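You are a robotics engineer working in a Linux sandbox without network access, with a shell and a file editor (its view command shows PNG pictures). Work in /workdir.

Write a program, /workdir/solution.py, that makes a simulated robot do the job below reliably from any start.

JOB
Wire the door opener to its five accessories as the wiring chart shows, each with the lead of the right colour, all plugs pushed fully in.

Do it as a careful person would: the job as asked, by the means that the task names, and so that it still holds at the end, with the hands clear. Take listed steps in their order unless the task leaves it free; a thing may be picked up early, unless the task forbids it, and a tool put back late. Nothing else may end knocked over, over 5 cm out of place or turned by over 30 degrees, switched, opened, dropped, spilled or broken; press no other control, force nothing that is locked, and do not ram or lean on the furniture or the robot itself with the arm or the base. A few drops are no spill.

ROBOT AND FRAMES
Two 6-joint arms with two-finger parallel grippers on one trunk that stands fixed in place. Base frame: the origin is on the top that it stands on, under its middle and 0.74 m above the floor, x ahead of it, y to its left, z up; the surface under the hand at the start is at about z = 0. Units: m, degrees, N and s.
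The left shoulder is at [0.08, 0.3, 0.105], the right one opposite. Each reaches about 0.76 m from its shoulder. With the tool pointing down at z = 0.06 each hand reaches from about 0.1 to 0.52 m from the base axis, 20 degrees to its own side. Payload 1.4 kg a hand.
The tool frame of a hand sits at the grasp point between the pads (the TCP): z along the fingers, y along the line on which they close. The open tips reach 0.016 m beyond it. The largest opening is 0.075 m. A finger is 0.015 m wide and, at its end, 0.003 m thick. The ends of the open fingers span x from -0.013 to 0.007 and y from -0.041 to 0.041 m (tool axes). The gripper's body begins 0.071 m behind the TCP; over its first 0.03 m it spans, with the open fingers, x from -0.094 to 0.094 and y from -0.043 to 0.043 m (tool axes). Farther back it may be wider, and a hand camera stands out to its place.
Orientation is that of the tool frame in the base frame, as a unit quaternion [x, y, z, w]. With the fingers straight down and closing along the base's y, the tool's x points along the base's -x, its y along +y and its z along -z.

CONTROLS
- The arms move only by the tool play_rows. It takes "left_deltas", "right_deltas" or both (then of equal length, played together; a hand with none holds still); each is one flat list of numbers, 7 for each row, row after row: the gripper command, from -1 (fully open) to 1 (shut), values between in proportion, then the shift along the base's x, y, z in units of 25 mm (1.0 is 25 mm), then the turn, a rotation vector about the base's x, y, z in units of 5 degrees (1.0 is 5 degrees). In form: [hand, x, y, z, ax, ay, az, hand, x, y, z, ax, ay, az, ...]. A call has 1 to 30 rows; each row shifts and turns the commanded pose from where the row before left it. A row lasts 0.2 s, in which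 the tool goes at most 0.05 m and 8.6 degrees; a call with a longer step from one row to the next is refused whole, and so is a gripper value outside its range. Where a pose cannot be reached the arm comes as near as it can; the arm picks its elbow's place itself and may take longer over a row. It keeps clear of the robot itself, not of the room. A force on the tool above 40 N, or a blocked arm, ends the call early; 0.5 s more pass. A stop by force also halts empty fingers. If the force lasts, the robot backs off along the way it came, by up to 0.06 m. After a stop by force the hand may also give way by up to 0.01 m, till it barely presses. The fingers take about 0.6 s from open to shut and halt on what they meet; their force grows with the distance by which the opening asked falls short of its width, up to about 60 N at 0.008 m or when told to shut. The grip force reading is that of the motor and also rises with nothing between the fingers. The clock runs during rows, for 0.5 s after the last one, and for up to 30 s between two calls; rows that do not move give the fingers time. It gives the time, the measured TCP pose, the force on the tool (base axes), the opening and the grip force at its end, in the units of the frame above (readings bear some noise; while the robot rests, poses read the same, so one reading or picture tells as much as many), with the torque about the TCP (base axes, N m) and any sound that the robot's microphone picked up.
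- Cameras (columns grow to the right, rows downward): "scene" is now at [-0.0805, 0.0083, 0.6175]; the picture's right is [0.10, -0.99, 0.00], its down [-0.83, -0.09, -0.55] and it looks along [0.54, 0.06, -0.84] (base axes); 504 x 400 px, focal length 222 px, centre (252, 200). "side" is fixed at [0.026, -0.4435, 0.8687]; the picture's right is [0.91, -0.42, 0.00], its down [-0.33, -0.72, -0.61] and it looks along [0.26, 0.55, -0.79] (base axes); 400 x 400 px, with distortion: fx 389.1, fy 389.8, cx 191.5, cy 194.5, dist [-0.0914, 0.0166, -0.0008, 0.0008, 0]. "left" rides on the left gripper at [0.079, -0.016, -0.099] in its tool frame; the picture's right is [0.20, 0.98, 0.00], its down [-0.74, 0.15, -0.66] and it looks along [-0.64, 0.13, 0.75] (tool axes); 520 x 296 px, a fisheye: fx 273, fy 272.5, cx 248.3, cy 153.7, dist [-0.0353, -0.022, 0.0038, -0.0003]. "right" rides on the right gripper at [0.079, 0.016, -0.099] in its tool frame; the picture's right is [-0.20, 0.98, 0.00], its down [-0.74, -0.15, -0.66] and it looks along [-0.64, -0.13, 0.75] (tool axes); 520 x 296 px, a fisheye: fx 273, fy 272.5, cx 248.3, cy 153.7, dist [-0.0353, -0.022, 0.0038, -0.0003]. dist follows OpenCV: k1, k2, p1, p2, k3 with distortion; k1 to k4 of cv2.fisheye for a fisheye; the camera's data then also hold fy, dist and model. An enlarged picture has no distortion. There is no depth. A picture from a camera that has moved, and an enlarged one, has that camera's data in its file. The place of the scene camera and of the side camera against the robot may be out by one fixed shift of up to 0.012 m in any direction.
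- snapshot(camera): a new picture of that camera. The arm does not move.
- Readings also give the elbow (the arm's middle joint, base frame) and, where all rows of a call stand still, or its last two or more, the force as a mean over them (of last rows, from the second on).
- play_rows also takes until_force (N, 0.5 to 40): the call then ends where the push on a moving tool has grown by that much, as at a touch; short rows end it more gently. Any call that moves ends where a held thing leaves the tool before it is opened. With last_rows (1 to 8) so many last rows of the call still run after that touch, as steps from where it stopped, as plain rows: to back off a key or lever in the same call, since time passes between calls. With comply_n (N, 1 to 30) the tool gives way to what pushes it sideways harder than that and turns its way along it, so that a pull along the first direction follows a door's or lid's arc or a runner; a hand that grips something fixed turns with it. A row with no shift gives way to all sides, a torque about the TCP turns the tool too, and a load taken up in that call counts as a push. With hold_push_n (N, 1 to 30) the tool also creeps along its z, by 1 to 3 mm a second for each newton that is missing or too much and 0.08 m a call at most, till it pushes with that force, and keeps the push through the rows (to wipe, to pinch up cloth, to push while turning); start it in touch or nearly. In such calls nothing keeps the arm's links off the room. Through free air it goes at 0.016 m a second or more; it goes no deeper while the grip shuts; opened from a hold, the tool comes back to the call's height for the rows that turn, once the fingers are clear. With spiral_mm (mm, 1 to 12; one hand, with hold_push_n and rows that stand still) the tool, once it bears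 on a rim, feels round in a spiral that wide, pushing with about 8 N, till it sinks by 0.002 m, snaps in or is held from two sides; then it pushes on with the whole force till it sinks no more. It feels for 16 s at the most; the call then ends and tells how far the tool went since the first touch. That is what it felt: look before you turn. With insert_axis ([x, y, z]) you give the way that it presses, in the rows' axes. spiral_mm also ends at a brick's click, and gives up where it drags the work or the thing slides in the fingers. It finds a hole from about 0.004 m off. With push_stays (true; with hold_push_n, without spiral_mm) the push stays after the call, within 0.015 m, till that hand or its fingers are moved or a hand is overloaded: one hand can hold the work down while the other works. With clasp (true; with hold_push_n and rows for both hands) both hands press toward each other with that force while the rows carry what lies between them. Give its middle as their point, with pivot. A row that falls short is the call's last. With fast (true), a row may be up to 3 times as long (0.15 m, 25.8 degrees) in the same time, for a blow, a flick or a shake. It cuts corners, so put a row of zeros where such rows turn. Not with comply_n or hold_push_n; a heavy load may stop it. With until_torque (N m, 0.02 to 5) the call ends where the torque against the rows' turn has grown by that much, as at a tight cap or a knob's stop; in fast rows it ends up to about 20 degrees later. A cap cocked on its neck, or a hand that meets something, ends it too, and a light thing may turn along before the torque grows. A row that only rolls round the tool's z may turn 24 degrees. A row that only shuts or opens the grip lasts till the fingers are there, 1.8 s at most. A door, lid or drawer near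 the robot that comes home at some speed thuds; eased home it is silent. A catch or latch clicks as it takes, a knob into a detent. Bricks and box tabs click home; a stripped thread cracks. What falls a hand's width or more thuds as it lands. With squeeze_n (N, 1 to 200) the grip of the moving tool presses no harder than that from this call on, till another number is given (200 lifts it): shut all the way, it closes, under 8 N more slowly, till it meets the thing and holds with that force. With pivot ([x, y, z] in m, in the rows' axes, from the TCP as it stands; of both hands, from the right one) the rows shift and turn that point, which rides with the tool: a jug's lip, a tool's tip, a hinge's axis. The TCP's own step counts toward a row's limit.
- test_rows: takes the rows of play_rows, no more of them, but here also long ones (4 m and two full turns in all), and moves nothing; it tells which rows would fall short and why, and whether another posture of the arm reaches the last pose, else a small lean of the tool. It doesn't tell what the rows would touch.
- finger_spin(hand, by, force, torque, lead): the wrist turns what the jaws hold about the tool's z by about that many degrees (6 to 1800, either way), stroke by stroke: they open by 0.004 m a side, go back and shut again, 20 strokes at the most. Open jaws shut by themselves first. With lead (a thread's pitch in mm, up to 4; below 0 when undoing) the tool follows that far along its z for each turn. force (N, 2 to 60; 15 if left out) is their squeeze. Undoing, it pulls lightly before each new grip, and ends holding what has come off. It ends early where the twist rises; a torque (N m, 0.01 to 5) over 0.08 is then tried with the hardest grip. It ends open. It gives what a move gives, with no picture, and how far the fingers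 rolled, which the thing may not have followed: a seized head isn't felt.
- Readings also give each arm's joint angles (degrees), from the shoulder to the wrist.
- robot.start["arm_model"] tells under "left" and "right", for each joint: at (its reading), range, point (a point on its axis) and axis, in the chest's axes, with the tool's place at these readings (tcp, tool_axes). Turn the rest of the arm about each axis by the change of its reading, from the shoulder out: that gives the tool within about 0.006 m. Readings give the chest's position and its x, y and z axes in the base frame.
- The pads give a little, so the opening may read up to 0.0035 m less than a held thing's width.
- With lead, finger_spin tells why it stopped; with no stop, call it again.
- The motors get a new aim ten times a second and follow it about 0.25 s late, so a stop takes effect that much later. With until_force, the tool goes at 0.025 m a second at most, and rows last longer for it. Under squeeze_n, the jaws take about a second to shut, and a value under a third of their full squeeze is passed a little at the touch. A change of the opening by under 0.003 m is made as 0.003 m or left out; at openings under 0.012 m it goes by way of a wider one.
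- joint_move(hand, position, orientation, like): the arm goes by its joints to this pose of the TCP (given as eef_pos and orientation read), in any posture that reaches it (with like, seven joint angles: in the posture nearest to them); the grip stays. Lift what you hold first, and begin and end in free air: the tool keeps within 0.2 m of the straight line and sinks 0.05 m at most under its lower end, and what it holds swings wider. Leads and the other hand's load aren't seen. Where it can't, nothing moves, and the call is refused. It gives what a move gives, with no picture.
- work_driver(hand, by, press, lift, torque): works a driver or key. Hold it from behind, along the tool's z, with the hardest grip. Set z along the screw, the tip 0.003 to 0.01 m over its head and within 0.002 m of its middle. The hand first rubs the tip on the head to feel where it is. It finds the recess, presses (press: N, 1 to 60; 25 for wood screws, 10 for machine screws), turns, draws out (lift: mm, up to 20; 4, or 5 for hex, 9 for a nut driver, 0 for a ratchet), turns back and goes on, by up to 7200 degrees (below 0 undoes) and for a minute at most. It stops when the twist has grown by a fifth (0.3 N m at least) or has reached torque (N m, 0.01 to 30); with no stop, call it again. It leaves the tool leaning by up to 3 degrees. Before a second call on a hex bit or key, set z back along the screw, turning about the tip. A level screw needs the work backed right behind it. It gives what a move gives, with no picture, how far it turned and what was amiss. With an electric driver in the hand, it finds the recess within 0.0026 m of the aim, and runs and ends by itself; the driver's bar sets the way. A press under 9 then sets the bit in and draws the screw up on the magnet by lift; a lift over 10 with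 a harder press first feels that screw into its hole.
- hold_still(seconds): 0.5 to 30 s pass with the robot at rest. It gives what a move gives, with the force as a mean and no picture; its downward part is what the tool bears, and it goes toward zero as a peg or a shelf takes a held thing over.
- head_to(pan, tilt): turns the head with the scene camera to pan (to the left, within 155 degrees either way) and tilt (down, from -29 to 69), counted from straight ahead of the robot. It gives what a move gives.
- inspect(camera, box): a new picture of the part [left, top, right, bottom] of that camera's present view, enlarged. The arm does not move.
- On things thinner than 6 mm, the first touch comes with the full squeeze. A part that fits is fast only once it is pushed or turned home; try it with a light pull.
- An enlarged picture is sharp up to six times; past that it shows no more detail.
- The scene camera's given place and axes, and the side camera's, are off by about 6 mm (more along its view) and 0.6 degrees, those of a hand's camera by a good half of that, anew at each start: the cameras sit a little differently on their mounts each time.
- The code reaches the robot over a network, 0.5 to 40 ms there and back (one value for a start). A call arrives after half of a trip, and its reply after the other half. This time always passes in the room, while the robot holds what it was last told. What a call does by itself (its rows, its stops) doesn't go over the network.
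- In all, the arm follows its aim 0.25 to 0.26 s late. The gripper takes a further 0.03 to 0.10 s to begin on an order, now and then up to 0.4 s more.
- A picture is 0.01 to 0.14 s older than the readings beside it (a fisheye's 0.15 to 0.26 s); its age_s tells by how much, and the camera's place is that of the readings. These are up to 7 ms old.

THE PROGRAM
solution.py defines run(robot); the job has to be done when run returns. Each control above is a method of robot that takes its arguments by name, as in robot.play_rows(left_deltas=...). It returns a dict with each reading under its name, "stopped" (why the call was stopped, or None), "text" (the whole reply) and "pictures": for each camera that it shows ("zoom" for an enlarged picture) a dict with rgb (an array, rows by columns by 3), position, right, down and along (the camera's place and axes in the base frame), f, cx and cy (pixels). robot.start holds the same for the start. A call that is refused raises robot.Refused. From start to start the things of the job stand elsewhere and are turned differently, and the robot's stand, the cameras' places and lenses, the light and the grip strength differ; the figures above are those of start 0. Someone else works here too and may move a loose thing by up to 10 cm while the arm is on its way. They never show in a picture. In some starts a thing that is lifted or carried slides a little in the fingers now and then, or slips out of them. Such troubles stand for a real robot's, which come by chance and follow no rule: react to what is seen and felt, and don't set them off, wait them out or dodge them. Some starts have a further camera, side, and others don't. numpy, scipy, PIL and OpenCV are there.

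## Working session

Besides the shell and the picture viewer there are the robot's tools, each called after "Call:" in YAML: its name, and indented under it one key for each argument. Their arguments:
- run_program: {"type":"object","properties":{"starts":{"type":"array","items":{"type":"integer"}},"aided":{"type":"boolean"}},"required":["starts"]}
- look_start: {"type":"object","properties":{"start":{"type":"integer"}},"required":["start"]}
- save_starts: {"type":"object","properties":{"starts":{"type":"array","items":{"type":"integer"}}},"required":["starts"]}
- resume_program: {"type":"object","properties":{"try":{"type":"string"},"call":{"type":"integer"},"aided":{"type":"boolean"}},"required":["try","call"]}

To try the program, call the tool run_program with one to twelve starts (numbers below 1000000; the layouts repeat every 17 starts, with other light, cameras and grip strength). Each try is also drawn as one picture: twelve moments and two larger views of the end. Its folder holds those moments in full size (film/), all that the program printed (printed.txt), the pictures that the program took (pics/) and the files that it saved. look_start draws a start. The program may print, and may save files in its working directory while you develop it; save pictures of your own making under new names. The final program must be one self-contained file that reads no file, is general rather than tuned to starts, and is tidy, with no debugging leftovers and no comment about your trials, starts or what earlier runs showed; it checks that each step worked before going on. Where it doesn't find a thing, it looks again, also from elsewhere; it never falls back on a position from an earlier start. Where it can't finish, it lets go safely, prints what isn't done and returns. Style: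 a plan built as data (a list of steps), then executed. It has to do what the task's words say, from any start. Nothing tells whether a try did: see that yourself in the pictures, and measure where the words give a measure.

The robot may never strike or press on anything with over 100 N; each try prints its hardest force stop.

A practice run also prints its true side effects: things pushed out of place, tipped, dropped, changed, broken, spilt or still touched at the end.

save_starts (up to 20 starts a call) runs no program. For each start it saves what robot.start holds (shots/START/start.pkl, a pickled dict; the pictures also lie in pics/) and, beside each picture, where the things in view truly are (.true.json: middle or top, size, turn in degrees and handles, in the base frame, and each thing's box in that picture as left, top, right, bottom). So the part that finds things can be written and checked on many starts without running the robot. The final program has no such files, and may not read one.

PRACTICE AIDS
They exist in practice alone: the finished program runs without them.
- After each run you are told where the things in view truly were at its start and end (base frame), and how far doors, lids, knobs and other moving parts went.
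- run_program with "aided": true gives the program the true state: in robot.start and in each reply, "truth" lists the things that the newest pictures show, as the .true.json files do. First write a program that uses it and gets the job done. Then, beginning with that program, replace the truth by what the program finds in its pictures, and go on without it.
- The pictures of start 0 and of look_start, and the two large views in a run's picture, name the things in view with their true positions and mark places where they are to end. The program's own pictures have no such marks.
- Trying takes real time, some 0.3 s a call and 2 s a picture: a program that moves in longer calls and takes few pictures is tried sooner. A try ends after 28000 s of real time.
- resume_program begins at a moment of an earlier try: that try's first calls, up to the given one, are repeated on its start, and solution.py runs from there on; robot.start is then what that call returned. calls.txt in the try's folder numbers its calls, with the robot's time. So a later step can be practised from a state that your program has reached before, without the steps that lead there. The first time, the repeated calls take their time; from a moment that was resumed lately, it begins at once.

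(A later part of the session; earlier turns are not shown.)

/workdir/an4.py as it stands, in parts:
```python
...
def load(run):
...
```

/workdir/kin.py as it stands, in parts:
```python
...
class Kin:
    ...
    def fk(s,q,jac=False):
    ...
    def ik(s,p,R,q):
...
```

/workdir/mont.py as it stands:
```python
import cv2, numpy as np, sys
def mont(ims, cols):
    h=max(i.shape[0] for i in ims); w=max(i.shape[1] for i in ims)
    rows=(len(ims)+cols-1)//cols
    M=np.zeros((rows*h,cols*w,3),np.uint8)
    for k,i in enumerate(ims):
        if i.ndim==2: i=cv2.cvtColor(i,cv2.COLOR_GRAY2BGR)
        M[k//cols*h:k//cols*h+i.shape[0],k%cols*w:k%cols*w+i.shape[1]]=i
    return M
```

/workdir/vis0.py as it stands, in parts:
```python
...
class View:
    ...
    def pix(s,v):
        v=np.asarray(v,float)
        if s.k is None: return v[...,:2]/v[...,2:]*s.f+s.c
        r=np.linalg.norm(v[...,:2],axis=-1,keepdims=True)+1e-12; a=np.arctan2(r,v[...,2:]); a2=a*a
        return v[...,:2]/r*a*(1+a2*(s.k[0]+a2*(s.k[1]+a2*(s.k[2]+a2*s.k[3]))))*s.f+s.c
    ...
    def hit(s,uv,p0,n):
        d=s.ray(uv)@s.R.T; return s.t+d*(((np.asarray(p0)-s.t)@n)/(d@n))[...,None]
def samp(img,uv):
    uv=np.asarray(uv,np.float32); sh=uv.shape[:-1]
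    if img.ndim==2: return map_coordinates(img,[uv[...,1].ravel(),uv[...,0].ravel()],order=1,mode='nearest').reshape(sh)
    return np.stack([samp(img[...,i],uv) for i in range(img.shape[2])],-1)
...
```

```bash
cd /workdir; cat > an5.py <<'E'
from kin import *; import pickle
np.set_printoptions(precision=2,suppress=True,linewidth=200,floatmode='fixed')
st,log=pickle.load(open('runs/004_start0/log.pkl','rb')); K=Kin(st,'left')
M=[e for e in log if e[0]=='move']
for i,e in enumerate(M):
    r=e[6]
    if 13<r['time']<22 or r['time']>36:
        p,R,J=K.fk(e[5],True); tau=J.T@np.r_[r['left_ft_force'],r['left_torque']]
        dq=e[4]-e[5]
        if r['time']>36: 
            ref=[m for m in M if 36<m[6]['time']<37][0]
            pc=e[2]-(ref[2]-np.array(ref[6]['left_eef_pos'])); Rc=e[3]@(ref[3].T@K.fk(ref[5])[1]); dq=K.ik(pc,Rc,e[5])-e[5]
        print(r['time'],'dq',np.degrees(dq),'tau',tau,'k',-tau/dq)
E
python3 an5.py
cat > plug0.py <<'E'
from vis0 import *
from scipy.optimize import least_squares
def rot(v): return Rot.from_rotvec(v).as_matrix()
CORN=np.array([[x,y,z] for x in(-1,1) for y in(-1,1) for z in(-1,1)],float)
def outline_box(V,c,R,dim,n=8):
    """c,R in camera frame; returns body-frame points on the silhouette and outward image normals"""
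    hl,hw,rho=dim[:3]
    C=CORN*np.array([hl-rho,hw-rho,hw-rho]); Pc=c+C@R.T; uv=V.pix(Pc)
    h=cv2.convexHull(uv.astype(np.float32),returnPoints=False).ravel(); out=[]; mid=Pc.mean(0)
    for i,j in zip(h,np.roll(h,-1)):
        nn=np.cross(Pc[i],Pc[j]); nn/=np.linalg.norm(nn); nn*=-np.sign(nn@mid)
        for t in np.linspace(0.03,0.97,n): out.append((CORN[i]*(1-t)+CORN[j]*t,nn))
    return np.array([o[0] for o in out]),np.array([o[1] for o in out])
E
python3 - <<'E'
import sys; sys.path.insert(0,'/workdir')
from plug0 import *; import pickle
from mont import mont
np.set_printoptions(precision=2,suppress=True,linewidth=200)
Vs=[]
for run in ('0','17','34'):
    st,log=pickle.load(open(f'/workdir/runs/006_start{run}/log.pkl','rb'))
    P=[e[4] for e in log if e[0]=='pic']; Vs+=[View(P[i]) for i in (4,6,8)]
from scipy.ndimage import distance_transform_edt as edt
data=[]
for V in Vs:
    I=cv2.GaussianBlur(V.img,(0,0),1); ch=(I[...,2]-I[...,1])/(I.sum(2)+20)
    m=ch>0.5*np.median(ch[ch>0.1]); sd=cv2.GaussianBlur((edt(~m)-edt(m)).astype(np.float32),(0,0),1); sd-=0.5*np.clip(sd,-1,1)
    mo=cv2.morphologyEx(m.astype(np.uint8),cv2.MORPH_OPEN,np.ones((81,81))); yy,xx=np.nonzero(mo)
    c=V.hit(np.array([xx.mean(),yy.mean()]),[0,0,0.0075],np.array([0,0,1.]))
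    data.append([V,sd,(c-V.t)@V.R,V.R.T@rot([0,0,np.radians(13)])])
def cone(c,R,x0,x1,r0,r1,n=6):
    a=R[:,0]; s=np.cross(a,c); s/=np.linalg.norm(s); t=np.linspace(0.15,0.9,n)[:,None]
    return np.vstack([c+a*(x0+(x1-x0)*t)+sg*s*(r0+(r1-r0)*t) for sg in(-1,1)])
dim=np.array([0.013,0.0075,0.0015])
for it in range(12):
    S=[outline_box(V,c,R,dim) for V,sd,c,R in data]
    def res(x):
        d=np.array([dim[0]+x[0],0.0075,dim[2]+x[1]]) if it>3 else dim; out=[]
        for k,((V,sd,c,R),(U,N)) in enumerate(zip(data,S)):
            y=x[2+6*k:8+6*k]; c2=c+y[:3]; R2=R@rot(y[3:]*50)
            out.append(samp(sd,V.pix(c2+(U*(np.array([d[0],d[1],d[1]])-d[2]))@R2.T+N*d[2]).astype(np.float64)))
        return np.r_[np.concatenate(out),x*10]
    def jac(x): 
        return np.array([(res(x+e*2e-5)-res(x-e*2e-5))/4e-5 for e in np.eye(len(x))]).T
    r=least_squares(res,np.zeros(2+6*len(data)),jac,loss='cauchy',f_scale=max(1,8-it),x_scale=0.001,max_nfev=8); x=r.x
    if it>3: dim=dim+[x[0],0,x[1]]
    for k,d in enumerate(data): y=x[2+6*k:8+6*k]; d[2]=d[2]+y[:3]; d[3]=d[3]@rot(y[3:]*50)
print(dim*1000,np.median(np.abs(r.fun)))
ims=[]
for V,sd,c,R in data:
    print((V.t+V.R@c)*1000,Rot.from_matrix(V.R@R).as_euler('xyz',degrees=True))
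    im=V.rgb[:,:,::-1].copy(); U,N=outline_box(V,c,R,dim)
    for p in V.pix(c+(U*(np.array([dim[0],dim[1],dim[1]])-dim[2]))@R.T+N*dim[2]): cv2.circle(im,tuple(np.round(p).astype(int)),1,(0,255,0),-1)
    for p in V.pix(np.vstack([cone(c,R,-dim[0],-dim[0]-0.012,0.0045,0.0029),cone(c,R,dim[0],dim[0]+0.010,0.00275,0.00275),[c+R[:,0]*(dim[0]+0.010),c-R[:,0]*(dim[0]+0.012)]])): cv2.circle(im,tuple(np.round(p).astype(int)),1,(0,255,255),-1)
    ims.append(im)
cv2.imwrite('/workdir/v/a.png',mont(ims[3:6],3))
E
```

```text
13.7 dq [ 0.32  0.71 -1.16  0.67  0.31  0.29] tau [-0.08  0.82  1.93  1.03  0.14 -0.16] k [ 13.72 -66.14  95.29 -88.14 -25.87  31.87]
14.8 dq [-0.46  1.18  1.82 -2.37 -0.50 -0.79] tau [ 0.61 -2.88 -2.42 -0.37  0.11  0.10] k [ 76.25 139.77  76.24  -8.84  12.26   7.08]
15.7 dq [ 0.07  2.16  2.10 -2.87 -0.72 -0.91] tau [ 0.15 -4.09 -3.25 -0.37  0.32  0.16] k [-128.99  108.48   88.41   -7.33   25.49   10.11]
16.6 dq [-0.80  4.78  2.46 -3.42 -0.99 -0.96] tau [ 1.19 -6.36 -3.58  0.54  0.21  0.17] k [85.34 76.25 83.20  9.00 12.48 10.12]
17.6 dq [-0.84  5.25  2.69 -3.85 -1.30 -1.04] tau [ 1.12 -7.00 -3.33  1.02  0.43  0.14] k [75.96 76.49 70.88 15.17 19.05  7.47]
18.5 dq [-0.89  5.48  2.84 -4.18 -1.55 -1.11] tau [ 1.03 -7.61 -4.51  0.54  0.52  0.13] k [66.29 79.66 90.86  7.40 19.31  6.53]
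19.4 dq [-0.92  5.99  3.74 -5.66 -1.77 -1.18] tau [ 1.40 -8.57 -5.34  0.28  0.44  0.17] k [87.47 81.97 81.74  2.82 14.23  8.13]
20.3 dq [-0.94  6.49  4.22 -6.95 -2.04 -1.23] tau [ 1.83 -9.96 -5.98  0.56  0.42  0.24] k [111.44  88.01  81.17   4.62  11.79  11.26]
21.3 dq [-0.98  7.51  4.63 -8.22 -2.32 -1.41] tau [  1.70 -11.10  -6.63   0.45   0.77   0.22] k [99.70 84.65 82.10  3.10 19.09  9.10]
36.3 dq [0.00 0.00 0.00 0.00 0.00 0.00] tau [-0.65  1.11  1.46  0.47  0.44 -0.08] k [ inf -inf -inf -inf -inf  inf]
37.7 dq [-2.39  2.95  0.30 -1.19  3.79 -0.50] tau [ 2.65 -0.98  1.28  1.66 -0.75 -0.00] k [  63.47   19.10 -246.30   79.89   11.27   -0.16]
38.8 dq [-3.66  3.30  1.32 -4.31  7.98 -0.32] tau [ 4.27 -2.15  1.02  2.12 -1.18 -0.01] k [ 66.82  37.29 -44.09  28.16   8.47  -1.88]
39.9 dq [-4.75  3.50  3.81 -6.77 11.30  0.89] tau [ 5.69 -5.99 -4.28 -0.03 -1.69 -0.09] k [68.55 97.98 64.37 -0.27  8.56  5.56]
40.8 dq [-5.80  4.53  3.45 -7.00 14.32  1.02] tau [ 7.43 -6.28 -4.10  0.26 -2.26 -0.04] k [73.35 79.45 68.11  2.12  9.03  2.16]
41.8 dq [-6.78  6.77  2.41 -8.22 17.14  0.56] tau [ 8.69 -6.85 -2.19  2.05 -2.53 -0.12] k [73.40 57.99 52.22 14.26  8.45 12.07]
[14.34  7.5   1.13] 0.16332906484603882
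[336.85 133.71   2.76] [-0.93 -0.13 10.86]
[340.4  133.98   4.36] [-1.07 -0.15 11.28]
[337.94 139.3    8.07] [-2.5   1.5  10.87]
[341.01 135.05   2.48] [-0.71 -0.06 11.42]
[343.8  134.69   4.23] [-0.7  -0.16 11.3 ]
[337.64 139.25   8.01] [-1.91  2.46 10.87]
[340.58 130.23   2.2 ] [-1.42 -0.33 11.34]
[344.81 130.98   3.53] [-1.37 -0.15 11.11]
[344.97 138.67   6.27] [-2.08 -0.79 11.36]/workdir/an5.py:13: RuntimeWarning: divide by zero encountered in divide
  print(r['time'],'dq',np.degrees(dq),'tau',tau,'k',-tau/dq)
```

View /workdir/v/a.png

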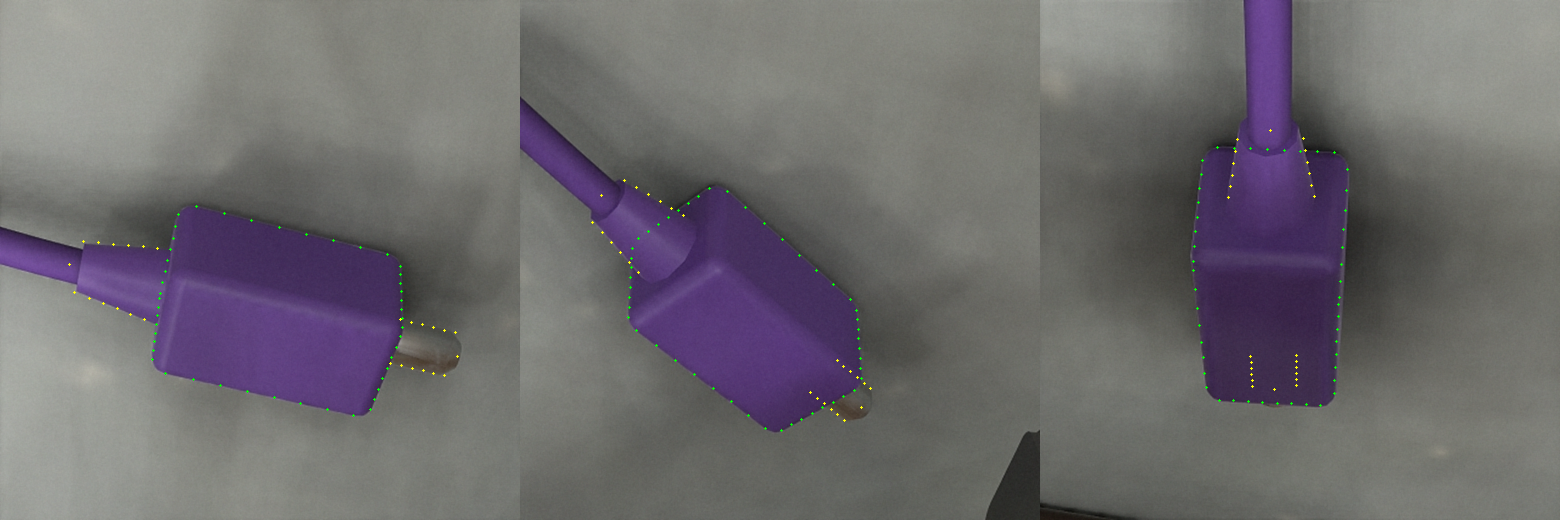

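```bash
cd /workdir; python3 - <<'E'
import json,pickle,numpy as np,cv2,collections
np.set_printoptions(precision=2,suppress=True,linewidth=200)
D=collections.defaultdict(list)
for s in range(17):
    st=pickle.load(open(f'shots/{s}/start.pkl','rb')); im=st['pictures']['scene']['rgb'].astype(float)
    T=json.load(open(f'shots/{s}/pics/000_scene.true.json'))['things']
    tab=np.median(im[200:260,200:320].reshape(-1,3),0); row=[]
    for t in T:
        if 'plug' in t['name'] and 'box' in t:
            b=t['box']; c=im[int(round((b[1]+b[3])/2-.5)),int(round((b[0]+b[2])/2-.5))]
            w=c/tab; h=cv2.cvtColor(np.float32(w)[None,None],cv2.COLOR_RGB2HSV)[0,0]
            D[t['name']].append([(h[0]+40)%360-40,h[1],h[2]])
            if 'white' in t['name']: row.append(c)
    print(s,tab,row[0] if row else None)
for k,v in D.items():
    v=np.array(v); print(k,len(v),np.percentile(v,[8,50,92],axis=0).T.ravel())
E
```

```text
0 [140. 140. 131.] [211. 208. 192.]
1 [161. 147. 140.] [240. 223. 211.]
2 [139. 136. 127.] [198. 189. 174.]
3 [142.  143.  139.5] [206. 202. 193.]
4 [157. 151. 135.] [210. 199. 174.]
5 [138. 143. 142.] [217. 222. 215.]
6 [152. 152. 142.] [230. 230. 211.]
7 [153. 144. 134.] [231. 217. 198.]
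8 [147. 148. 134.] [213. 210. 188.]
9 [146. 146. 142.] [213. 210. 201.]
10 [149. 149. 139.] [180. 176. 163.]
11 [139. 140. 135.] [193. 191. 180.]
12 [145. 154. 156.] [219. 228. 223.]
13 [173. 162. 145.] [255. 248. 227.]
14 [149. 153. 148.] [222. 225. 217.]
15 [140. 140. 136.] [197. 190. 179.]
16 [159. 162. 158.] [241. 242. 234.]
yellow plug 34 [45.27 46.21 48.42  0.77  0.83  0.87  1.33  1.46  1.52]
white plug 33 [ 12.98  32.63 186.15   0.02   0.03   0.06   1.35   1.47   1.57]
red plug 34 [1.2  2.14 3.2  0.7  0.75 0.78 1.04 1.12 1.27]
purple plug 34 [264.6  266.19 267.44   0.48   0.52   0.54   0.81   0.89   0.97]
orange plug 33 [20.65 22.29 23.46  0.76  0.8   0.85  1.3   1.41  1.5 ]
```

```bash
mkdir -p /workdir/src; cd /workdir/src; cat > a_geom.py <<'E'
import numpy as np
import cv2
from scipy.spatial.transform import Rotation

UP = np.array([0.0, 0.0, 1.0])
deg = np.radians


# ---------------------------------------------------------------- geometry

def rot(vector):
    return cv2.Rodrigues(np.asarray(vector, float))[0]


def rotvec(matrix):
    return Rotation.from_matrix(matrix).as_rotvec()


def unit(v):
    return v / np.linalg.norm(v, axis=-1, keepdims=True)


def heading(yaw):
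    return np.array([np.cos(yaw), np.sin(yaw), 0.0])


def yaw_of(v):
    return np.arctan2(v[1], v[0])


def wrap(angle):
    return (angle + np.pi) % (2 * np.pi) - np.pi


def leaning(lean):
    """Tool axes with the fingers pointing down and, by `lean`, along +x."""
    return rot([0, -lean, 0]) @ np.diag([-1.0, 1.0, -1.0])


def sample(image, uv):
    """Bilinear samples of an image at the pixels uv (any shape, last axis 2)."""
    flat = np.asarray(uv, np.float32).reshape(-1, uv.shape[-2], 2)
    values = cv2.remap(image, flat, None, cv2.INTER_LINEAR, borderMode=cv2.BORDER_REPLICATE)
    return values.reshape(uv.shape[:-1] + image.shape[2:])


class View:
    """A picture with its camera, placed at (position, axes) if these are given."""

    def __init__(self, picture, position=None, axes=None):
        self.image = picture["rgb"].astype(np.float32)
        self.size = np.array(self.image.shape[1::-1])
        given = np.array([picture["right"], picture["down"], picture["along"]]).T
        self.position = np.array(picture["position"] if position is None else position, float)
        self.axes = Rotation.from_matrix(given).as_matrix() if axes is None else axes
        self.focal = np.array([picture["f"], picture.get("fy", picture["f"])])
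        self.centre = np.array([picture["cx"], picture["cy"]]) - 0.5
        self.fisheye = np.array(picture["dist"]) if picture.get("model") == "fisheye" else None

    def _bend(self, angle):
        return np.polyval(np.r_[self.fisheye[::-1], 1.0], angle * angle)

    def project(self, points):
        v = (np.asarray(points) - self.position) @ self.axes
        if self.fisheye is None:
            return v[..., :2] / np.maximum(v[..., 2:], 1e-4) * self.focal + self.centre
        r = np.linalg.norm(v[..., :2], axis=-1, keepdims=True) + 1e-12
        angle = np.minimum(np.arctan2(r, v[..., 2:]), 1.5)
        return v[..., :2] / r * angle * self._bend(angle) * self.focal + self.centre

    def rays(self, uv):
        m = (np.asarray(uv, float) - self.centre) / self.focal
        if self.fisheye is None:
            return unit(np.concatenate([m, np.ones_like(m[..., :1])], -1)) @ self.axes.T
        r = np.linalg.norm(m, axis=-1, keepdims=True) + 1e-12
        angle = r
        for _ in range(12):
            angle = r / self._bend(angle)
        return np.concatenate([m / r * np.sin(angle), np.cos(angle)], -1) @ self.axes.T

    def hit(self, uv, point, normal=UP):
        """Where the rays through these pixels meet a plane."""
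        rays = self.rays(uv)
        return self.position + rays * (((point - self.position) @ normal) / (rays @ normal))[..., None]

    def inside(self, uv, margin=0):
        return np.all((uv >= margin) & (uv <= self.size - 1 - margin), axis=-1)

    def pixels_per_m(self, point):
        return self.focal[0] / np.linalg.norm(point - self.position)

E
cat > b_arm.py <<'E'

# ---------------------------------------------------------------- arms

JOINTS = [0, 1, 3, 4, 5, 6]
STIFFNESS = np.array([80.0, 80.0, 80.0, 10.0, 10.0, 10.0])    # N m / rad
FRICTION_LAG = deg([0.35, 0.9, 0.85, 0.62, 0.38, 0.43])        # how far a joint trails its aim
FULL_OPENING = 0.075


class Trouble(Exception):
    """A step did not work out."""


class Arm:
    """One arm, steered joint by joint so that friction and sag can be made up for."""

    def __init__(self, robot, side):
        self.robot, self.side = robot, side
        start = robot.start
        model = start["arm_model"][side]
        chest = np.array(start["chest position"])
        self.zero = deg(np.array(model["at"])[JOINTS])
        self.limits = deg(np.array(model["range"])[JOINTS])
        self.points = np.array(model["point"])[JOINTS] + chest
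        self.joint_axes = unit(np.array(model["axis"])[JOINTS])
        self.tcp0 = np.array(model["tcp"]) + chest
        self.axes0 = Rotation.from_matrix(np.array(model["tool_axes"]).T).as_matrix()
        self.lens = View(start["pictures"][side])
        self.camera_at = self.axes0.T @ (self.lens.position - self.tcp0)
        self.camera_axes = self.axes0.T @ self.lens.axes
        self.grip = -1.0
        self.read(start)
        self.aim = self.q.copy()
        self.lag = np.array([-FRICTION_LAG, FRICTION_LAG])

    def forward(self, q):
        """Tool position, tool axes and Jacobian at these joint angles."""
        turn, shift, axes, points = np.eye(3), np.zeros(3), [], []
        for point, axis, angle in zip(self.points, self.joint_axes, q - self.zero):
            axes.append(turn @ axis)
            points.append(turn @ point + shift)
            step = rot(axis * angle)
            shift = shift + turn @ (point - step @ point)
            turn = turn @ step
        tcp = turn @ self.tcp0 + shift
        axes = np.array(axes)
        return tcp, turn @ self.axes0, np.vstack([np.cross(axes, tcp - np.array(points)).T, axes.T])

    def inverse(self, position, axes, q):
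        """Joint angles near q that give this pose, or None."""
        q = q.copy()
        for _ in range(40):
            p, r, jacobian = self.forward(q)
            error = np.r_[position - p, rotvec(axes @ r.T)]
            if np.abs(error).max() < 1e-6:
                return q
            step = np.linalg.solve(jacobian.T @ jacobian + 1e-5 * np.eye(6), jacobian.T @ error)
            q += step * min(1.0, 0.35 / np.abs(step).max())
        return None

    def shifted(self, q, shift, point=np.zeros(3)):
        """Joint angles that shift a point of the tool while the slack wrist joints stay put."""
        q = q.copy()
        p, r, _ = self.forward(q)
        goal = p + r @ point + shift
        for _ in range(6):
            p, r, jacobian = self.forward(q)
            lever = jacobian[:3, :3] + np.cross(jacobian[3:, :3].T, r @ point).T
            q[:3] += np.linalg.solve(lever, goal - p - r @ point)
        return q

    def read(self, reply):
        q = deg(np.array(reply[self.side + "_joint angles"])[JOINTS])
        p, _, jacobian = self.forward(q)
        gain = jacobian[:3].T @ np.linalg.inv(jacobian[:3] @ jacobian[:3].T + 0.003 * np.eye(3))
        self.q = q + gain @ (np.array(reply[self.side + "_eef_pos"]) - p)
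        self.position, self.axes, self.jacobian = self.forward(self.q)
        self.gap = reply[self.side + "_finger_gap"]
        self.force = np.array(reply[self.side + "_ft_force"])
        self.reply = reply

    def play(self, aims, still=1, **options):
        """Run through these joint aims, one row each. False if the arm was stopped."""
        rows = []
        p0, r0, _ = self.forward(self.aim)
        for aim in aims:
            p, r, _ = self.forward(aim)
            turn = rotvec(r @ r0.T)
            parts = int(max(np.linalg.norm(p - p0) / 0.048, np.linalg.norm(turn) / deg(8.2))) + 1
            rows += [np.r_[self.grip, (p - p0) / 0.025 / parts, turn / deg(5) / parts]] * parts
            p0, r0 = p, r
        rows += [np.r_[self.grip, np.zeros(6)]] * still
        for first in range(0, len(rows), 30):
            flat = [float(x) for x in np.concatenate(rows[first:first + 30])]
            reply = self.robot.play_rows(**{self.side + "_deltas": flat}, **options)
            self.read(reply)
            if reply["stopped"] or "out of reach" in reply["text"]:
                note("STOP", self.side, reply["stopped"], reply["text"].split("elbow")[1][25:200])  #DBG
                self.aim = self.q.copy()
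                return False
        if len(aims):
            self.aim = aims[-1].copy()
        return True

    def follow(self, path, still=1):
        """Move along a path of joint angles, leading each joint by its friction lag."""
        start, lead, anchor, aims = self.q.copy(), self.aim - self.q, self.q.copy(), []
        way = np.zeros(6, int)
        for q in path:
            moves = np.abs(q - anchor) > deg(0.04)
            way = np.where(moves, np.sign(q - anchor), way).astype(int)
            anchor = np.where(moves, q, anchor)
            lead = np.where(way > 0, self.lag[1], np.where(way < 0, self.lag[0], lead))
            aims.append(anchor + lead)
        if not self.play(aims, still):
            return False
        for joint in np.nonzero(way)[0]:
            end = int(way[joint] > 0)
            change = np.clip(self.aim[joint] - self.q[joint] - self.lag[end, joint], -deg(0.4), deg(0.4))
            self.lag[end, joint] += 0.7 * change
            if abs(self.q[joint] - start[joint]) > deg(2):
                self.lag[1 - end, joint] += 0.35 * change
        self.lag = np.clip(self.lag, [-3 * FRICTION_LAG, -FRICTION_LAG], [FRICTION_LAG, 3 * FRICTION_LAG])
        return True

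    def move_joints(self, goal, step=0.012, still=1):
        p, r, _ = self.forward(goal)
        rows = int(max(np.linalg.norm(p - self.position) / step, np.abs(goal - self.q).max() / deg(6))) + 1
        return self.follow(np.linspace(self.q, goal, rows + 1)[1:], still)

    def shift(self, shift, point=np.zeros(3), tolerance=0.0005, tries=3):
        """Shift a point of the tool by a small, exact amount."""
        goal = self.position + self.axes @ point + shift
        for _ in range(tries):
            if not self.move_joints(self.shifted(self.q, shift, point), 0.008):
                return False
            shift = goal - self.position - self.axes @ point
            note("   shift left", shift * 1000)  #DBG
            if np.linalg.norm(shift) < tolerance:
                break
        return True

    def line(self, poses, q=None, step=0.03):
        """Joint path along straight lines through these poses, or None if out of reach."""
        q = self.q if q is None else q
        p0, r0, _ = self.forward(q)
        path = []
        for p1, r1 in poses:
            turn = rotvec(r1 @ r0.T)
            rows = int(max(np.linalg.norm(p1 - p0) / step, np.linalg.norm(turn) / deg(7))) + 1
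            for t in np.arange(1, rows + 1) / rows:
                q = self.inverse(p0 + (p1 - p0) * t, rot(turn * t) @ r0, q)
                if q is None or self.margin(q) < deg(2):
                    return None
                path.append(q)
            p0, r0 = p1, r1
        return path

    def margin(self, q):
        return min((q - self.limits[:, 0]).min(), (self.limits[:, 1] - q).min())

    def fingers(self, gap, rows=3, **options):
        self.grip = float(np.clip(1 - 2 * gap / FULL_OPENING, -1, 1))
        return self.play([], rows, **options)

    def view(self, picture=None):
        """The hand camera as it stands, in the arm's own reckoning of the base frame."""
        return View(picture, self.position + self.axes @ self.camera_at, self.axes @ self.camera_axes)

    def look(self, point=None, half=0.04):
        """A picture by the hand camera: all of it, or enlarged to `half` around a point."""
        if point is None:
            return self.view(self.robot.snapshot(camera=self.side)["pictures"][self.side])
        self.lens.position = self.position + self.axes @ self.camera_at
        self.lens.axes = self.axes @ self.camera_axes
        reach = np.clip(half * self.lens.pixels_per_m(point), 44, 147)
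        uv = np.clip(self.lens.project(point), reach, self.lens.size - reach)
        box = [int(round(x)) for x in np.r_[uv - reach, uv + reach]]
        return self.view(self.robot.inspect(camera=self.side, box=box)["pictures"]["zoom"])

E
cat > c_vision.py <<'E'

# ---------------------------------------------------------------- plugs in pictures

HUES = {"red": 2.0, "orange": 22.0, "yellow": 46.0, "purple": 266.0}
HALF_LENGTH, HALF_WIDTH, ROUNDING = 0.0143, 0.0075, 0.0011     # the plug's body
PIN, BOOT = 0.010, 0.0115                                      # lengths before and behind it
BOOT_RADII = (0.0044, 0.0028)
TIP = HALF_LENGTH + PIN
CORNERS = np.array([[x, y, z] for x in (-1, 1) for y in (-1, 1) for z in (-1, 1)]) * (
    np.array([HALF_LENGTH, HALF_WIDTH, HALF_WIDTH]) - ROUNDING)


def ramp(x, low, high):
    return np.clip((x - low) / (high - low), 0, 1)


def hsv(image, tint):
    """Hue, saturation and value of a picture, with the light's tint taken out."""
    return cv2.split(cv2.cvtColor(np.float32(image / tint), cv2.COLOR_RGB2HSV))


def colour_map(view, colour, tint, scale):
    """How much each pixel looks like a lead of this colour; scale is in pixels a metre."""
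    hue, saturation, value = hsv(cv2.GaussianBlur(view.image, (0, 0), 0.7), tint)
    if colour == "white":
        shrink = max(1.0, scale / 400)
        small = cv2.resize(value, None, fx=1 / shrink, fy=1 / shrink, interpolation=cv2.INTER_AREA)
        width = int(0.035 * scale / shrink) | 1
        ground = cv2.medianBlur(np.uint8(np.clip(small, 0, 255)), 2 * width + 1)
        ground = cv2.resize(np.float32(ground), value.shape[::-1]) + 1
        return np.float32(ramp(value / ground, 1.06, 1.24) * ramp(saturation, 0.3, 0.2))
    off = np.abs((hue - HUES[colour] + 180) % 360 - 180)
    if colour == "purple":
        return np.float32(ramp(off, 28, 18) * ramp(saturation, 0.2, 0.38))
    return np.float32(ramp(off, 12, 8) * ramp(saturation, 0.42, 0.62))


def plug_outline(view, centre, axes, count):
    """Points on the plug's outline as this camera sees it, in the plug's frame, with outward normals."""
    eye = axes.T @ (view.position - centre)
    hull = cv2.convexHull(np.float32(view.project(centre + CORNERS @ axes.T)), returnPoints=False).ravel()
    points, normals = [], []
    for a, b in zip(CORNERS[hull], CORNERS[np.roll(hull, -1)]):
        normal = unit(np.cross(a - eye, b - eye))
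        normal *= np.sign(normal @ a)
        steps = int(count * np.linalg.norm(b - a) / 0.012) + 1
        for t in (np.arange(steps) + 0.5) / steps:
            points.append(a + (b - a) * t + normal * ROUNDING)
            normals.append(normal)
    return np.array(points), np.array(normals)


def edge_offsets(view, points, normals, reach, rate):
    """Search across a predicted edge. rate(inner, outer) scores the colours either side of a place.

    Gives the pixels, the image normals, the offsets along them and the edges' strengths."""
    uv = view.project(points)
    across = unit(view.project(points + normals * 1e-4) - uv)
    along = across[:, ::-1] * [1, -1]
    steps = np.arange(-reach - 4, reach + 4.1, 0.5)
    lines = uv[:, None] + across[:, None] * steps[:, None]
    profile = sum(sample(view.image, lines + along[:, None] * k) for k in (-1.5, 0, 1.5)) / 3
    slope = np.linalg.norm(profile[:, 11:-5] - profile[:, 5:-11], axis=-1)
    steps = steps[8:-8]
    score = slope * rate(profile[:, :-16], profile[:, 16:], lines[:, :-16], lines[:, 16:])
    best = np.argmax(score * np.exp(-0.5 * (steps / (reach + 1)) ** 2), axis=1)
    rows = np.arange(len(uv))
    near = np.exp(-0.5 * ((steps - steps[best][:, None]) / 2.0) ** 2)
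    weight = near * np.maximum(slope - 0.5 * slope[rows, best][:, None], 1e-6)
    offsets = (weight * steps).sum(1) / weight.sum(1)
    return uv, across, offsets, score[rows, best] * view.inside(uv, 4)


def fit_plug(view, centre, axes, rate, spread, reach, hidden=None):
    """Refine a plug's pose on its outline. spread: prior shifts and turns along its own axes.

    Gives the centre, the axes and the share of the outline that was matched."""
    centre0, axes0 = centre, axes
    scale = view.pixels_per_m(centre)
    for width in np.geomspace(max(reach * scale, 4), 4, 7):
        local, normals = plug_outline(view, centre, axes, 7)
        points = centre + local @ axes.T
        uv, across, offsets, strength = edge_offsets(view, points, normals @ axes.T, round(width), rate)
        seen = np.ones(len(uv), bool) if hidden is None else ~hidden(points)
        weight = ramp(strength, 4, 16) * seen
        motions = np.concatenate([np.broadcast_to(axes.T[:, None], (3,) + points.shape),
                                  np.cross(axes.T[:, None], points - centre)])
        jacobian = (((view.project(points + motions * 1e-5) - uv) / 1e-5) * across).sum(-1).T
        drift = np.r_[axes.T @ (centre - centre0), axes.T @ rotvec(axes @ axes0.T)]
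        step, sigma = np.zeros(6), max(width / 5, 0.7)
        for round_ in range(6):
            residual = offsets - jacobian @ step
            w = weight / (1 + (residual / (sigma * (3 if round_ < 2 else 1))) ** 2) ** 2 / sigma ** 2
            step = np.linalg.solve(jacobian.T @ (jacobian * w[:, None]) + np.diag(spread ** -2.0),
                                   jacobian.T @ (offsets * w) - drift / spread ** 2)
        centre, axes = centre + axes @ step[:3], axes @ rot(step[3:])
    matched = (np.abs(offsets - jacobian @ step) < max(1.5, 0.0003 * scale)) & (weight > 0.3)
    view.marks = getattr(view, "marks", []) + [(uv + across * offsets[:, None], matched, seen)]  #DBG
    return centre, axes, matched.sum() / max(seen.sum(), 1)


def plug_rate(colour, tint, likeness):
    """Scores an edge by whether the plug's colour ends at it."""
    def rate(inner, outer, inner_at, outer_at):
        if colour == "white":
            plain = ramp(hsv(inner, tint)[1], 0.35, 0.2)
            return plain * ramp(inner.mean(-1) / (outer.mean(-1) + 1), 1.0, 1.1) * ramp(inner.mean(-1), 60, 90)
        return sample(likeness, inner_at) * (1.02 - sample(likeness, outer_at))
    return rate


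def plug_parts(view, centre, axes):
    """Image polygons of the plug's body, boot and pin."""
    turn = np.linspace(0, 2 * np.pi, 8, endpoint=False)
    circle = np.c_[np.zeros(8), np.cos(turn), np.sin(turn)]
    forward = np.array([1.0, 0, 0])
    parts = [CORNERS * 1.08,
             np.r_[circle * BOOT_RADII[0] - forward * HALF_LENGTH,
                   circle * BOOT_RADII[1] - forward * (HALF_LENGTH + BOOT)],
             np.r_[circle * 0.0027 + forward * HALF_LENGTH, circle * 0.0027 + forward * (TIP + 0.003)]]
    return [cv2.convexHull(np.float32(view.project(centre + part @ axes.T)))[:, 0] for part in parts]


def plug_score(view, likeness, centre, axes, shifts):
    """Best match of a plug of this pose with a colour map over small pixel shifts: (score, shift)."""
    scale = view.pixels_per_m(centre)
    shrink = max(1.0, scale / 1100)
    half = int(0.036 * scale / shrink)
    origin = view.project(centre)
    masks = []
    for polygon in plug_parts(view, centre, axes):
        mask = np.zeros((2 * half + 1,) * 2, np.uint8)
        cv2.fillConvexPoly(mask, np.int32(((polygon - origin) / shrink + half) * 16), 1, shift=4)
        masks.append(mask > 0)
    body, boot, pin = masks[0], masks[1] & ~masks[0], masks[2] & ~masks[0]
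    grow = cv2.getStructuringElement(cv2.MORPH_ELLIPSE, (int(0.007 * scale / shrink) | 1,) * 2)
    rim = (cv2.dilate(np.uint8(body | boot), grow) > 0) & ~(body | boot)
    template = np.float32((body + 1.5 * boot - 1.0 * pin) / (body.sum() + 1.5 * boot.sum()) - 0.7 * rim / rim.sum())
    slack = int(shifts * scale / shrink) + 1
    grid = np.stack(np.meshgrid(*[np.arange(-half - slack, half + slack + 1)] * 2), -1)
    at = origin + grid * shrink
    scores = cv2.matchTemplate(sample(likeness, at) * view.inside(at), template, cv2.TM_CCORR)
    _, best, _, place = cv2.minMaxLoc(scores)
    return best, (np.array(place) - slack) * shrink


def find_plugs(view, likeness, scale, accept):
    """Plugs lying on the table: (score, centre, axes), best first. accept(point) limits the search."""
    level = UP * HALF_WIDTH
    depth = cv2.distanceTransform(np.uint8(likeness > 0.45), cv2.DIST_L2, 5)
    depth = cv2.GaussianBlur(depth, (0, 0), 0.0015 * scale)
    found = []
    for _ in range(10):
        _, thickness, _, place = cv2.minMaxLoc(depth)
        if thickness < 0.003 * scale:
            break
        cv2.circle(depth, place, int(0.014 * scale), 0, -1)
        if view.rays(place)[2] > -0.15:
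            continue
        point = view.hit(np.array(place), level)
        if not accept(point) or any(np.linalg.norm(point - f[1]) < 0.014 for f in found):
            continue
        tried = [(plug_score(view, likeness, point, rot(UP * yaw), 0.009), yaw)
                 for yaw in deg(np.arange(-180, 180, 12))]
        (score, shift), yaw = max(tried, key=lambda t: t[0][0])
        point = view.hit(view.project(point) + shift, level)
        if score > 0.45:
            found.append((score, point, rot(UP * yaw)))
    found.sort(key=lambda f: -f[0])
    return [f for i, f in enumerate(found) if all(np.linalg.norm(f[1] - g[1]) > 0.014 for g in found[:i])]


# ---------------------------------------------------------------- sockets in pictures

RING_RADIUS, HOLE_RADIUS = 0.008, 0.0035


def find_rings(view, origin, axes, across, up, pixel=0.0007):
    """Socket rings on the plane through origin (axes: normal, sideways, up): (score, point), best first."""
    u, v = np.meshgrid(np.arange(*across, pixel), np.arange(*up, pixel))
    points = origin + u[..., None] * axes[:, 1] + v[..., None] * axes[:, 2]
    uv = view.project(points)
    grey = cv2.GaussianBlur(view.image.mean(2), (0, 0), max(0.3, 0.4 * pixel * view.pixels_per_m(origin)))
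    flat = sample(grey, uv)
    best = np.zeros_like(flat)
    for scale in (0.86, 1.0, 1.16):
        half = int(0.008 * scale / pixel)
        radius = np.hypot(*np.mgrid[-half:half + 1, -half:half + 1]) * pixel / scale
        weight = np.float32(radius < 0.007)
        weight /= weight.sum()
        pattern = ramp(radius, 0.0028, 0.0044)
        pattern -= (pattern * weight).sum()
        pattern /= np.sqrt((pattern ** 2 * weight).sum())
        mean = cv2.filter2D(flat, -1, weight)
        spread = np.sqrt(np.maximum(cv2.filter2D(flat * flat, -1, weight) - mean ** 2, 0))
        best = np.maximum(best, cv2.filter2D(flat, -1, np.float32(pattern * weight)) / (spread + 2))
    peaks = (best > 0.8) & (best == cv2.dilate(best, np.ones((15, 15)))) & view.inside(uv, 5)
    return sorted(zip(best[peaks], points[peaks]), key=lambda f: -f[0])


def fit_ring(view, centre, axes, spread, reach, hidden=None):
    """Refine a socket's centre on the rim of its ring and of its hole.

    spread: prior shift across and along the line of sight. Gives the centre and the share matched."""
    turn = np.linspace(0, 2 * np.pi, 48, endpoint=False)
    circle = np.cos(turn)[:, None] * axes[:, 1] + np.sin(turn)[:, None] * axes[:, 2]
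    local = np.r_[circle * RING_RADIUS, circle[::2] * HOLE_RADIUS]
    normals = np.r_[circle, -circle[::2]]
    sight = unit(centre - view.position)
    prior = (np.eye(3) - np.outer(sight, sight)) / spread[0] ** 2 + np.outer(sight, sight) / spread[1] ** 2
    scale, centre0 = view.pixels_per_m(centre), centre

    def rate(inner, outer, *_):
        return ramp(inner.min(-1) / (outer.min(-1) + 1), 1.0, 1.15)

    for width in np.geomspace(max(reach * scale, 4), 4, 5):
        points = centre + local
        uv, across, offsets, strength = edge_offsets(view, points, normals, round(width), rate)
        seen = np.ones(len(uv), bool) if hidden is None else ~hidden(points)
        weight = ramp(strength, 3, 12) * seen
        weight[48:] *= 0.3
        jacobian = ((view.project(points + np.eye(3)[:, None] * 1e-5) - uv) / 1e-5 * across).sum(-1).T
        step, sigma = np.zeros(3), max(width / 5, 0.7)
        for round_ in range(6):
            residual = offsets - jacobian @ step
            w = weight / (1 + (residual / (sigma * (3 if round_ < 2 else 1))) ** 2) ** 2 / sigma ** 2
            step = np.linalg.solve(jacobian.T @ (jacobian * w[:, None]) + prior,
                                   jacobian.T @ (offsets * w) - prior @ (centre - centre0))
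        centre = centre + step
    matched = (np.abs(offsets - jacobian @ step) < max(1.5, 0.0003 * scale)) & (weight > 0.1)
    view.marks = getattr(view, "marks", []) + [(uv + across * offsets[:, None], matched, seen)]  #DBG
    view.radial = (offsets - jacobian @ step) / scale, matched  #DBG
    return centre, matched.mean()

E
cat > z_dev.py <<'E'

import pickle, time
NOTES = []
VIEWS = []
def note(*a):
    NOTES.append(' '.join(np.array2string(x, precision=1, suppress_small=True, floatmode='fixed') if isinstance(x, np.ndarray) else ('%.2f' % x if isinstance(x, (float, np.floating)) else str(x)) for x in a))
def keep(view, tag='', **extra):
    note('  [view %d] %s' % (len(VIEWS), tag))
    VIEWS.append(dict(tag=tag, jpg=cv2.imencode('.png', np.uint8(view.image[:, :, ::-1]))[1], state={k: v for k, v in view.__dict__.items() if k != 'image'}, extra=extra))
class Recorder:
    def __init__(self, robot):
        self.robot, self.calls, self.start, self.Refused = robot, [], robot.start, robot.Refused
    def __getattr__(self, name):
        def call(**k):
            r = getattr(self.robot, name)(**k)
            self.calls.append((name, k, {a: b for a, b in r.items() if a != 'pictures'}))
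            self.last = r
            if 'sound' in r.get('text', '') or 'heard' in r.get('text', ''):
                note('   SOUND', [l for l in r['text'].split('\n') if 'sound' in l or 'heard' in l])
            return r
        return call
_run = run
def run(robot):
    rec = Recorder(robot)
    global REC
    REC = rec
    try:
        _run(rec)
    except Exception:
        import traceback
        note(traceback.format_exc()); print(traceback.format_exc()[-600:])
    finally:
        open('notes.txt', 'w').write('\n'.join(NOTES) + '\n')
        pickle.dump((robot.start, rec.calls, VIEWS), open('log.pkl', 'wb'))
E
cd ..; cat > sv.py <<'E'
import sys,pickle,re
from mont import *
run=sys.argv[1] if '/' in sys.argv[1] else 'runs/'+sys.argv[1]
st,calls,views=pickle.load(open(run+'/log.pkl','rb'))
sel=[]
for a in sys.argv[2:]:
    if re.fullmatch(r'\d+-\d+',a): x,y=map(int,a.split('-')); sel+=range(x,min(y+1,len(views)))
    elif a.isdigit(): sel.append(int(a))
    else: sel+=[i for i,v in enumerate(views) if a in v['tag']]
ims=[]
for k in sel:
    v=views[k]; i=cv2.imdecode(v['jpg'],1)
    for uv,ok,seen in v['state'].get('marks',[]):
        for p,o,s in zip(uv,ok,seen):
            if s and np.isfinite(p).all(): cv2.circle(i,tuple(np.round(p*8).astype(int)),10,(0,255,0) if o else (255,0,255),-1,cv2.LINE_AA,3)
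    cv2.putText(i,f"{k} {v['tag']}",(5,20),0,0.6,(0,255,255),2); ims.append(i)
cols=min(len(ims),3 if len(ims)<=6 else 4 if len(ims)<=16 else 6)
M=mont(ims,cols); f=min(1,1600/M.shape[1])
cv2.imwrite('v/a.png',cv2.resize(M,None,fx=f,fy=f,interpolation=cv2.INTER_AREA)); print(len(views))
E
cat > src/x1.py <<'E'
LEAN=deg(28)
TABLE_SPREAD=np.array([0.01,0.01,0.01,0.06,0.06,0.3])
def truth_plugs(colour): 
    T=[t for t in REC.last.get('truth',[]) if t['name']==colour+' plug']
    return [(t['centre'],t['yaw']+90,t['tilt']) for t in T]
def see_table(arm,colour,near,tint,half=0.05):
    v=arm.look(near,half); sc=v.pixels_per_m(near); like=colour_map(v,colour,tint,sc)
    F=find_plugs(v,like,sc,lambda p:np.linalg.norm(p-near)<0.05)
    s,c,R=F[0]
    c,R,ok=fit_plug(v,c,R,plug_rate(colour,tint,like),TABLE_SPREAD,0.003)
    note('plug',colour,s,c*1000,np.degrees(rotvec(R)),ok); keep(v,'table '+colour)
    return c,R
def grab(arm,colour,c,yaw,tint):
    R=rot(UP*yaw); off=np.array([-0.0115,0,0.0110])
    arm.grip=1-2*0.04/0.075
    arm.follow(arm.line([(c+R@off+UP*0.05,R@leaning(LEAN))]),2)
    c,R=see_table(arm,colour,c,tint)
    q=arm.inverse(c+R@off,R@leaning(LEAN),arm.q)
    arm.move_joints(arm.shifted(q,UP*0.02),still=2)
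    c,R=see_table(arm,colour,c,tint,0.03)
    arm.shift(c+R@off-arm.position,tries=2); note('force',arm.force)
    c,R=see_table(arm,colour,c,tint,0.03)
    note('in tool',arm.axes.T@(c-arm.position)*1000)
    pt=arm.axes.T@(c-arm.position); Rt=arm.axes.T@R
    arm.fingers(0); note('gap',arm.gap*1000,arm.force)
    arm.shift(UP*0.03,tries=1)
    return pt,Rt
def see_held(arm,colour,pt,Rt,tint,v=None):
    c=arm.position+arm.axes@pt
    v=v or arm.look(c,0.025); like=colour_map(v,colour,tint,v.pixels_per_m(c))
    c,R,ok=fit_plug(v,c,arm.axes@Rt,plug_rate(colour,tint,like),np.array([0.003,0.003,0.003,0.03,0.1,0.03]),0.002)
    pt=arm.axes.T@(c-arm.position); Rt=arm.axes.T@R
    note('held',pt*1000,np.degrees(rotvec(leaning(LEAN)@Rt)),ok)
    return v,pt,Rt
def run(robot):
    im=robot.start['pictures']['scene']['rgb']; tint=np.median(im[200:260,200:320].reshape(-1,3),0); tint=tint/tint.mean()
    for side,colour,k,sock in (('left','white',0,[0.415,0.149,0.042]),('right','orange',1,[0.42,-0.31,0.042])):
        A=Arm(robot,side)
        t=[t for t in robot.start['truth'] if t['name']==colour+' plug'][k]
        A.follow(A.line([(np.array([0.33,A.position[1],0.13]),leaning(deg(15)))]))
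        sock=np.array(sock); Rs=rot(UP*deg(1))
        A.follow(A.line([(sock+[-0.07,0,0.02],Rs@leaning(LEAN))]),2)
        v=A.look(sock,0.04); F=[f for f in find_rings(v,sock,Rs,(-0.03,0.03),(-0.03,0.03))]
        sock,ok=fit_ring(v,F[0][1],Rs,(0.005,0.02),0.002); note('ring',F[0][0],sock*1000,ok); keep(v,'ring')
        pt,Rt=grab(A,colour,np.array(t['centre']),deg(t['yaw']+90),tint)
        v,pt,Rt=see_held(A,colour,pt,Rt,tint); keep(v,'held')
        Rtool=Rs@Rt.T; tip=pt+Rt[:,0]*TIP
        A.follow(A.line([(sock-Rs[:,0]*0.025-Rtool@tip,Rtool)]),2)
        for d in (0.025,0.012,0.004):
            A.shift(sock-Rs[:,0]*d-A.position-A.axes@tip,tip)
            v=A.look(A.position+A.axes@pt+Rs[:,0]*0.015,0.025)
            v,pt,Rt=see_held(A,colour,pt,Rt,tint,v); tip=pt+Rt[:,0]*TIP
            s2,ok=fit_ring(v,sock,Rs,(0.003,0.002),0.002); note('ring',s2*1000,ok); keep(v,'near'); note(truth_plugs(colour))
            if d>0.02: sock=s2
        keep(View(robot.inspect(camera='scene',box=[int(x) for x in np.r_[-42,-42,42,42]+np.tile(View(robot.start['pictures']['scene']).project(sock),2)])['pictures']['zoom']),'scene')
E
cat src/a_geom.py src/b_arm.py src/c_vision.py src/x1.py src/z_dev.py > solution.py
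```

```text
(no output)
```

Call:
run_program:
  starts: [0]
  aided: true

```text
start 0: the program ran to its end; ended at 9 s after 10 calls; force stops 0; side effects: none; picture: runs/007_start0/film.png
truly, at the start (base frame, m): yellow lead middle [0.161, 0.079, 0.003]; yellow plug middle [0.261, 0.04, 0.008], turned -83.0 degrees; yellow plug middle [0.25, 0.139, 0.008], turned -83.0 degrees; white lead middle [0.222, 0.265, 0.003]; white plug middle [0.319, 0.217, 0.008], turned -89.0 degrees; white plug middle [0.316, 0.317, 0.008], turned -89.0 degrees; red lead middle [0.215, -0.102, 0.003]; red plug middle [0.321, -0.087, 0.008], turned -110.0 degrees; red plug middle [0.287, -0.181, 0.008], turned -110.0 degrees; purple lead middle [0.254, 0.071, 0.003]; purple plug middle [0.336, 0.142, 0.008], turned -77.0 degrees; purple plug middle [0.358, 0.044, 0.008], turned -77.0 degrees; orange lead middle [0.275, -0.207, 0.003]; orange plug middle [0.373, -0.163, 0.008], turned -94.0 degrees; orange plug middle [0.366, -0.263, 0.008], turned -94.0 degrees; wiring chart middle [0.66, 0.119, 0.168], turned -85.0 degrees
truly, at the end (base frame, m): yellow lead middle [0.161, 0.079, 0.003]; yellow plug middle [0.261, 0.04, 0.008], turned -83.0 degrees; yellow plug middle [0.25, 0.139, 0.008], turned -83.0 degrees; white lead middle [0.222, 0.265, 0.003]; white plug middle [0.319, 0.217, 0.008], turned -89.0 degrees; white plug middle [0.316, 0.317, 0.008], turned -89.0 degrees; red lead middle [0.215, -0.102, 0.003]; red plug middle [0.321, -0.087, 0.008], turned -110.0 degrees; red plug middle [0.287, -0.181, 0.008], turned -110.0 degrees; purple lead middle [0.254, 0.071, 0.003]; purple plug middle [0.336, 0.142, 0.008], turned -77.0 degrees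; purple plug middle [0.358, 0.044, 0.008], turned -77.0 degrees; orange lead middle [0.275, -0.207, 0.003]; orange plug middle [0.373, -0.163, 0.008], turned -94.0 degrees; orange plug middle [0.366, -0.263, 0.008], turned -94.0 degrees; wiring chart middle [0.66, 0.119, 0.168], turned -85.0 degrees
Traceback (most recent call last):
  File "solution.py", line 588, in run
    _run(rec)
    ~~~~^^^^^
  File "solution.py", line 550, in run
    pt,Rt=grab(A,colour,np.array(t['centre']),deg(t['yaw']+90),tint)
          ~~~~^^^^^^^^^^^^^^^^^^^^^^^^^^^^^^^^^^^^^^^^^^^^^^^^^^^^^^
  File "solution.py", line 527, in grab
    c,R=see_table(arm,colour,c,tint,0.03)
        ~~~~~~~~~^^^^^^^^^^^^^^^^^^^^^^^^
  File "solution.py", line 514, in see_table
    s,c,R=F[0]
          ~^^^
IndexError: list index out of range
```

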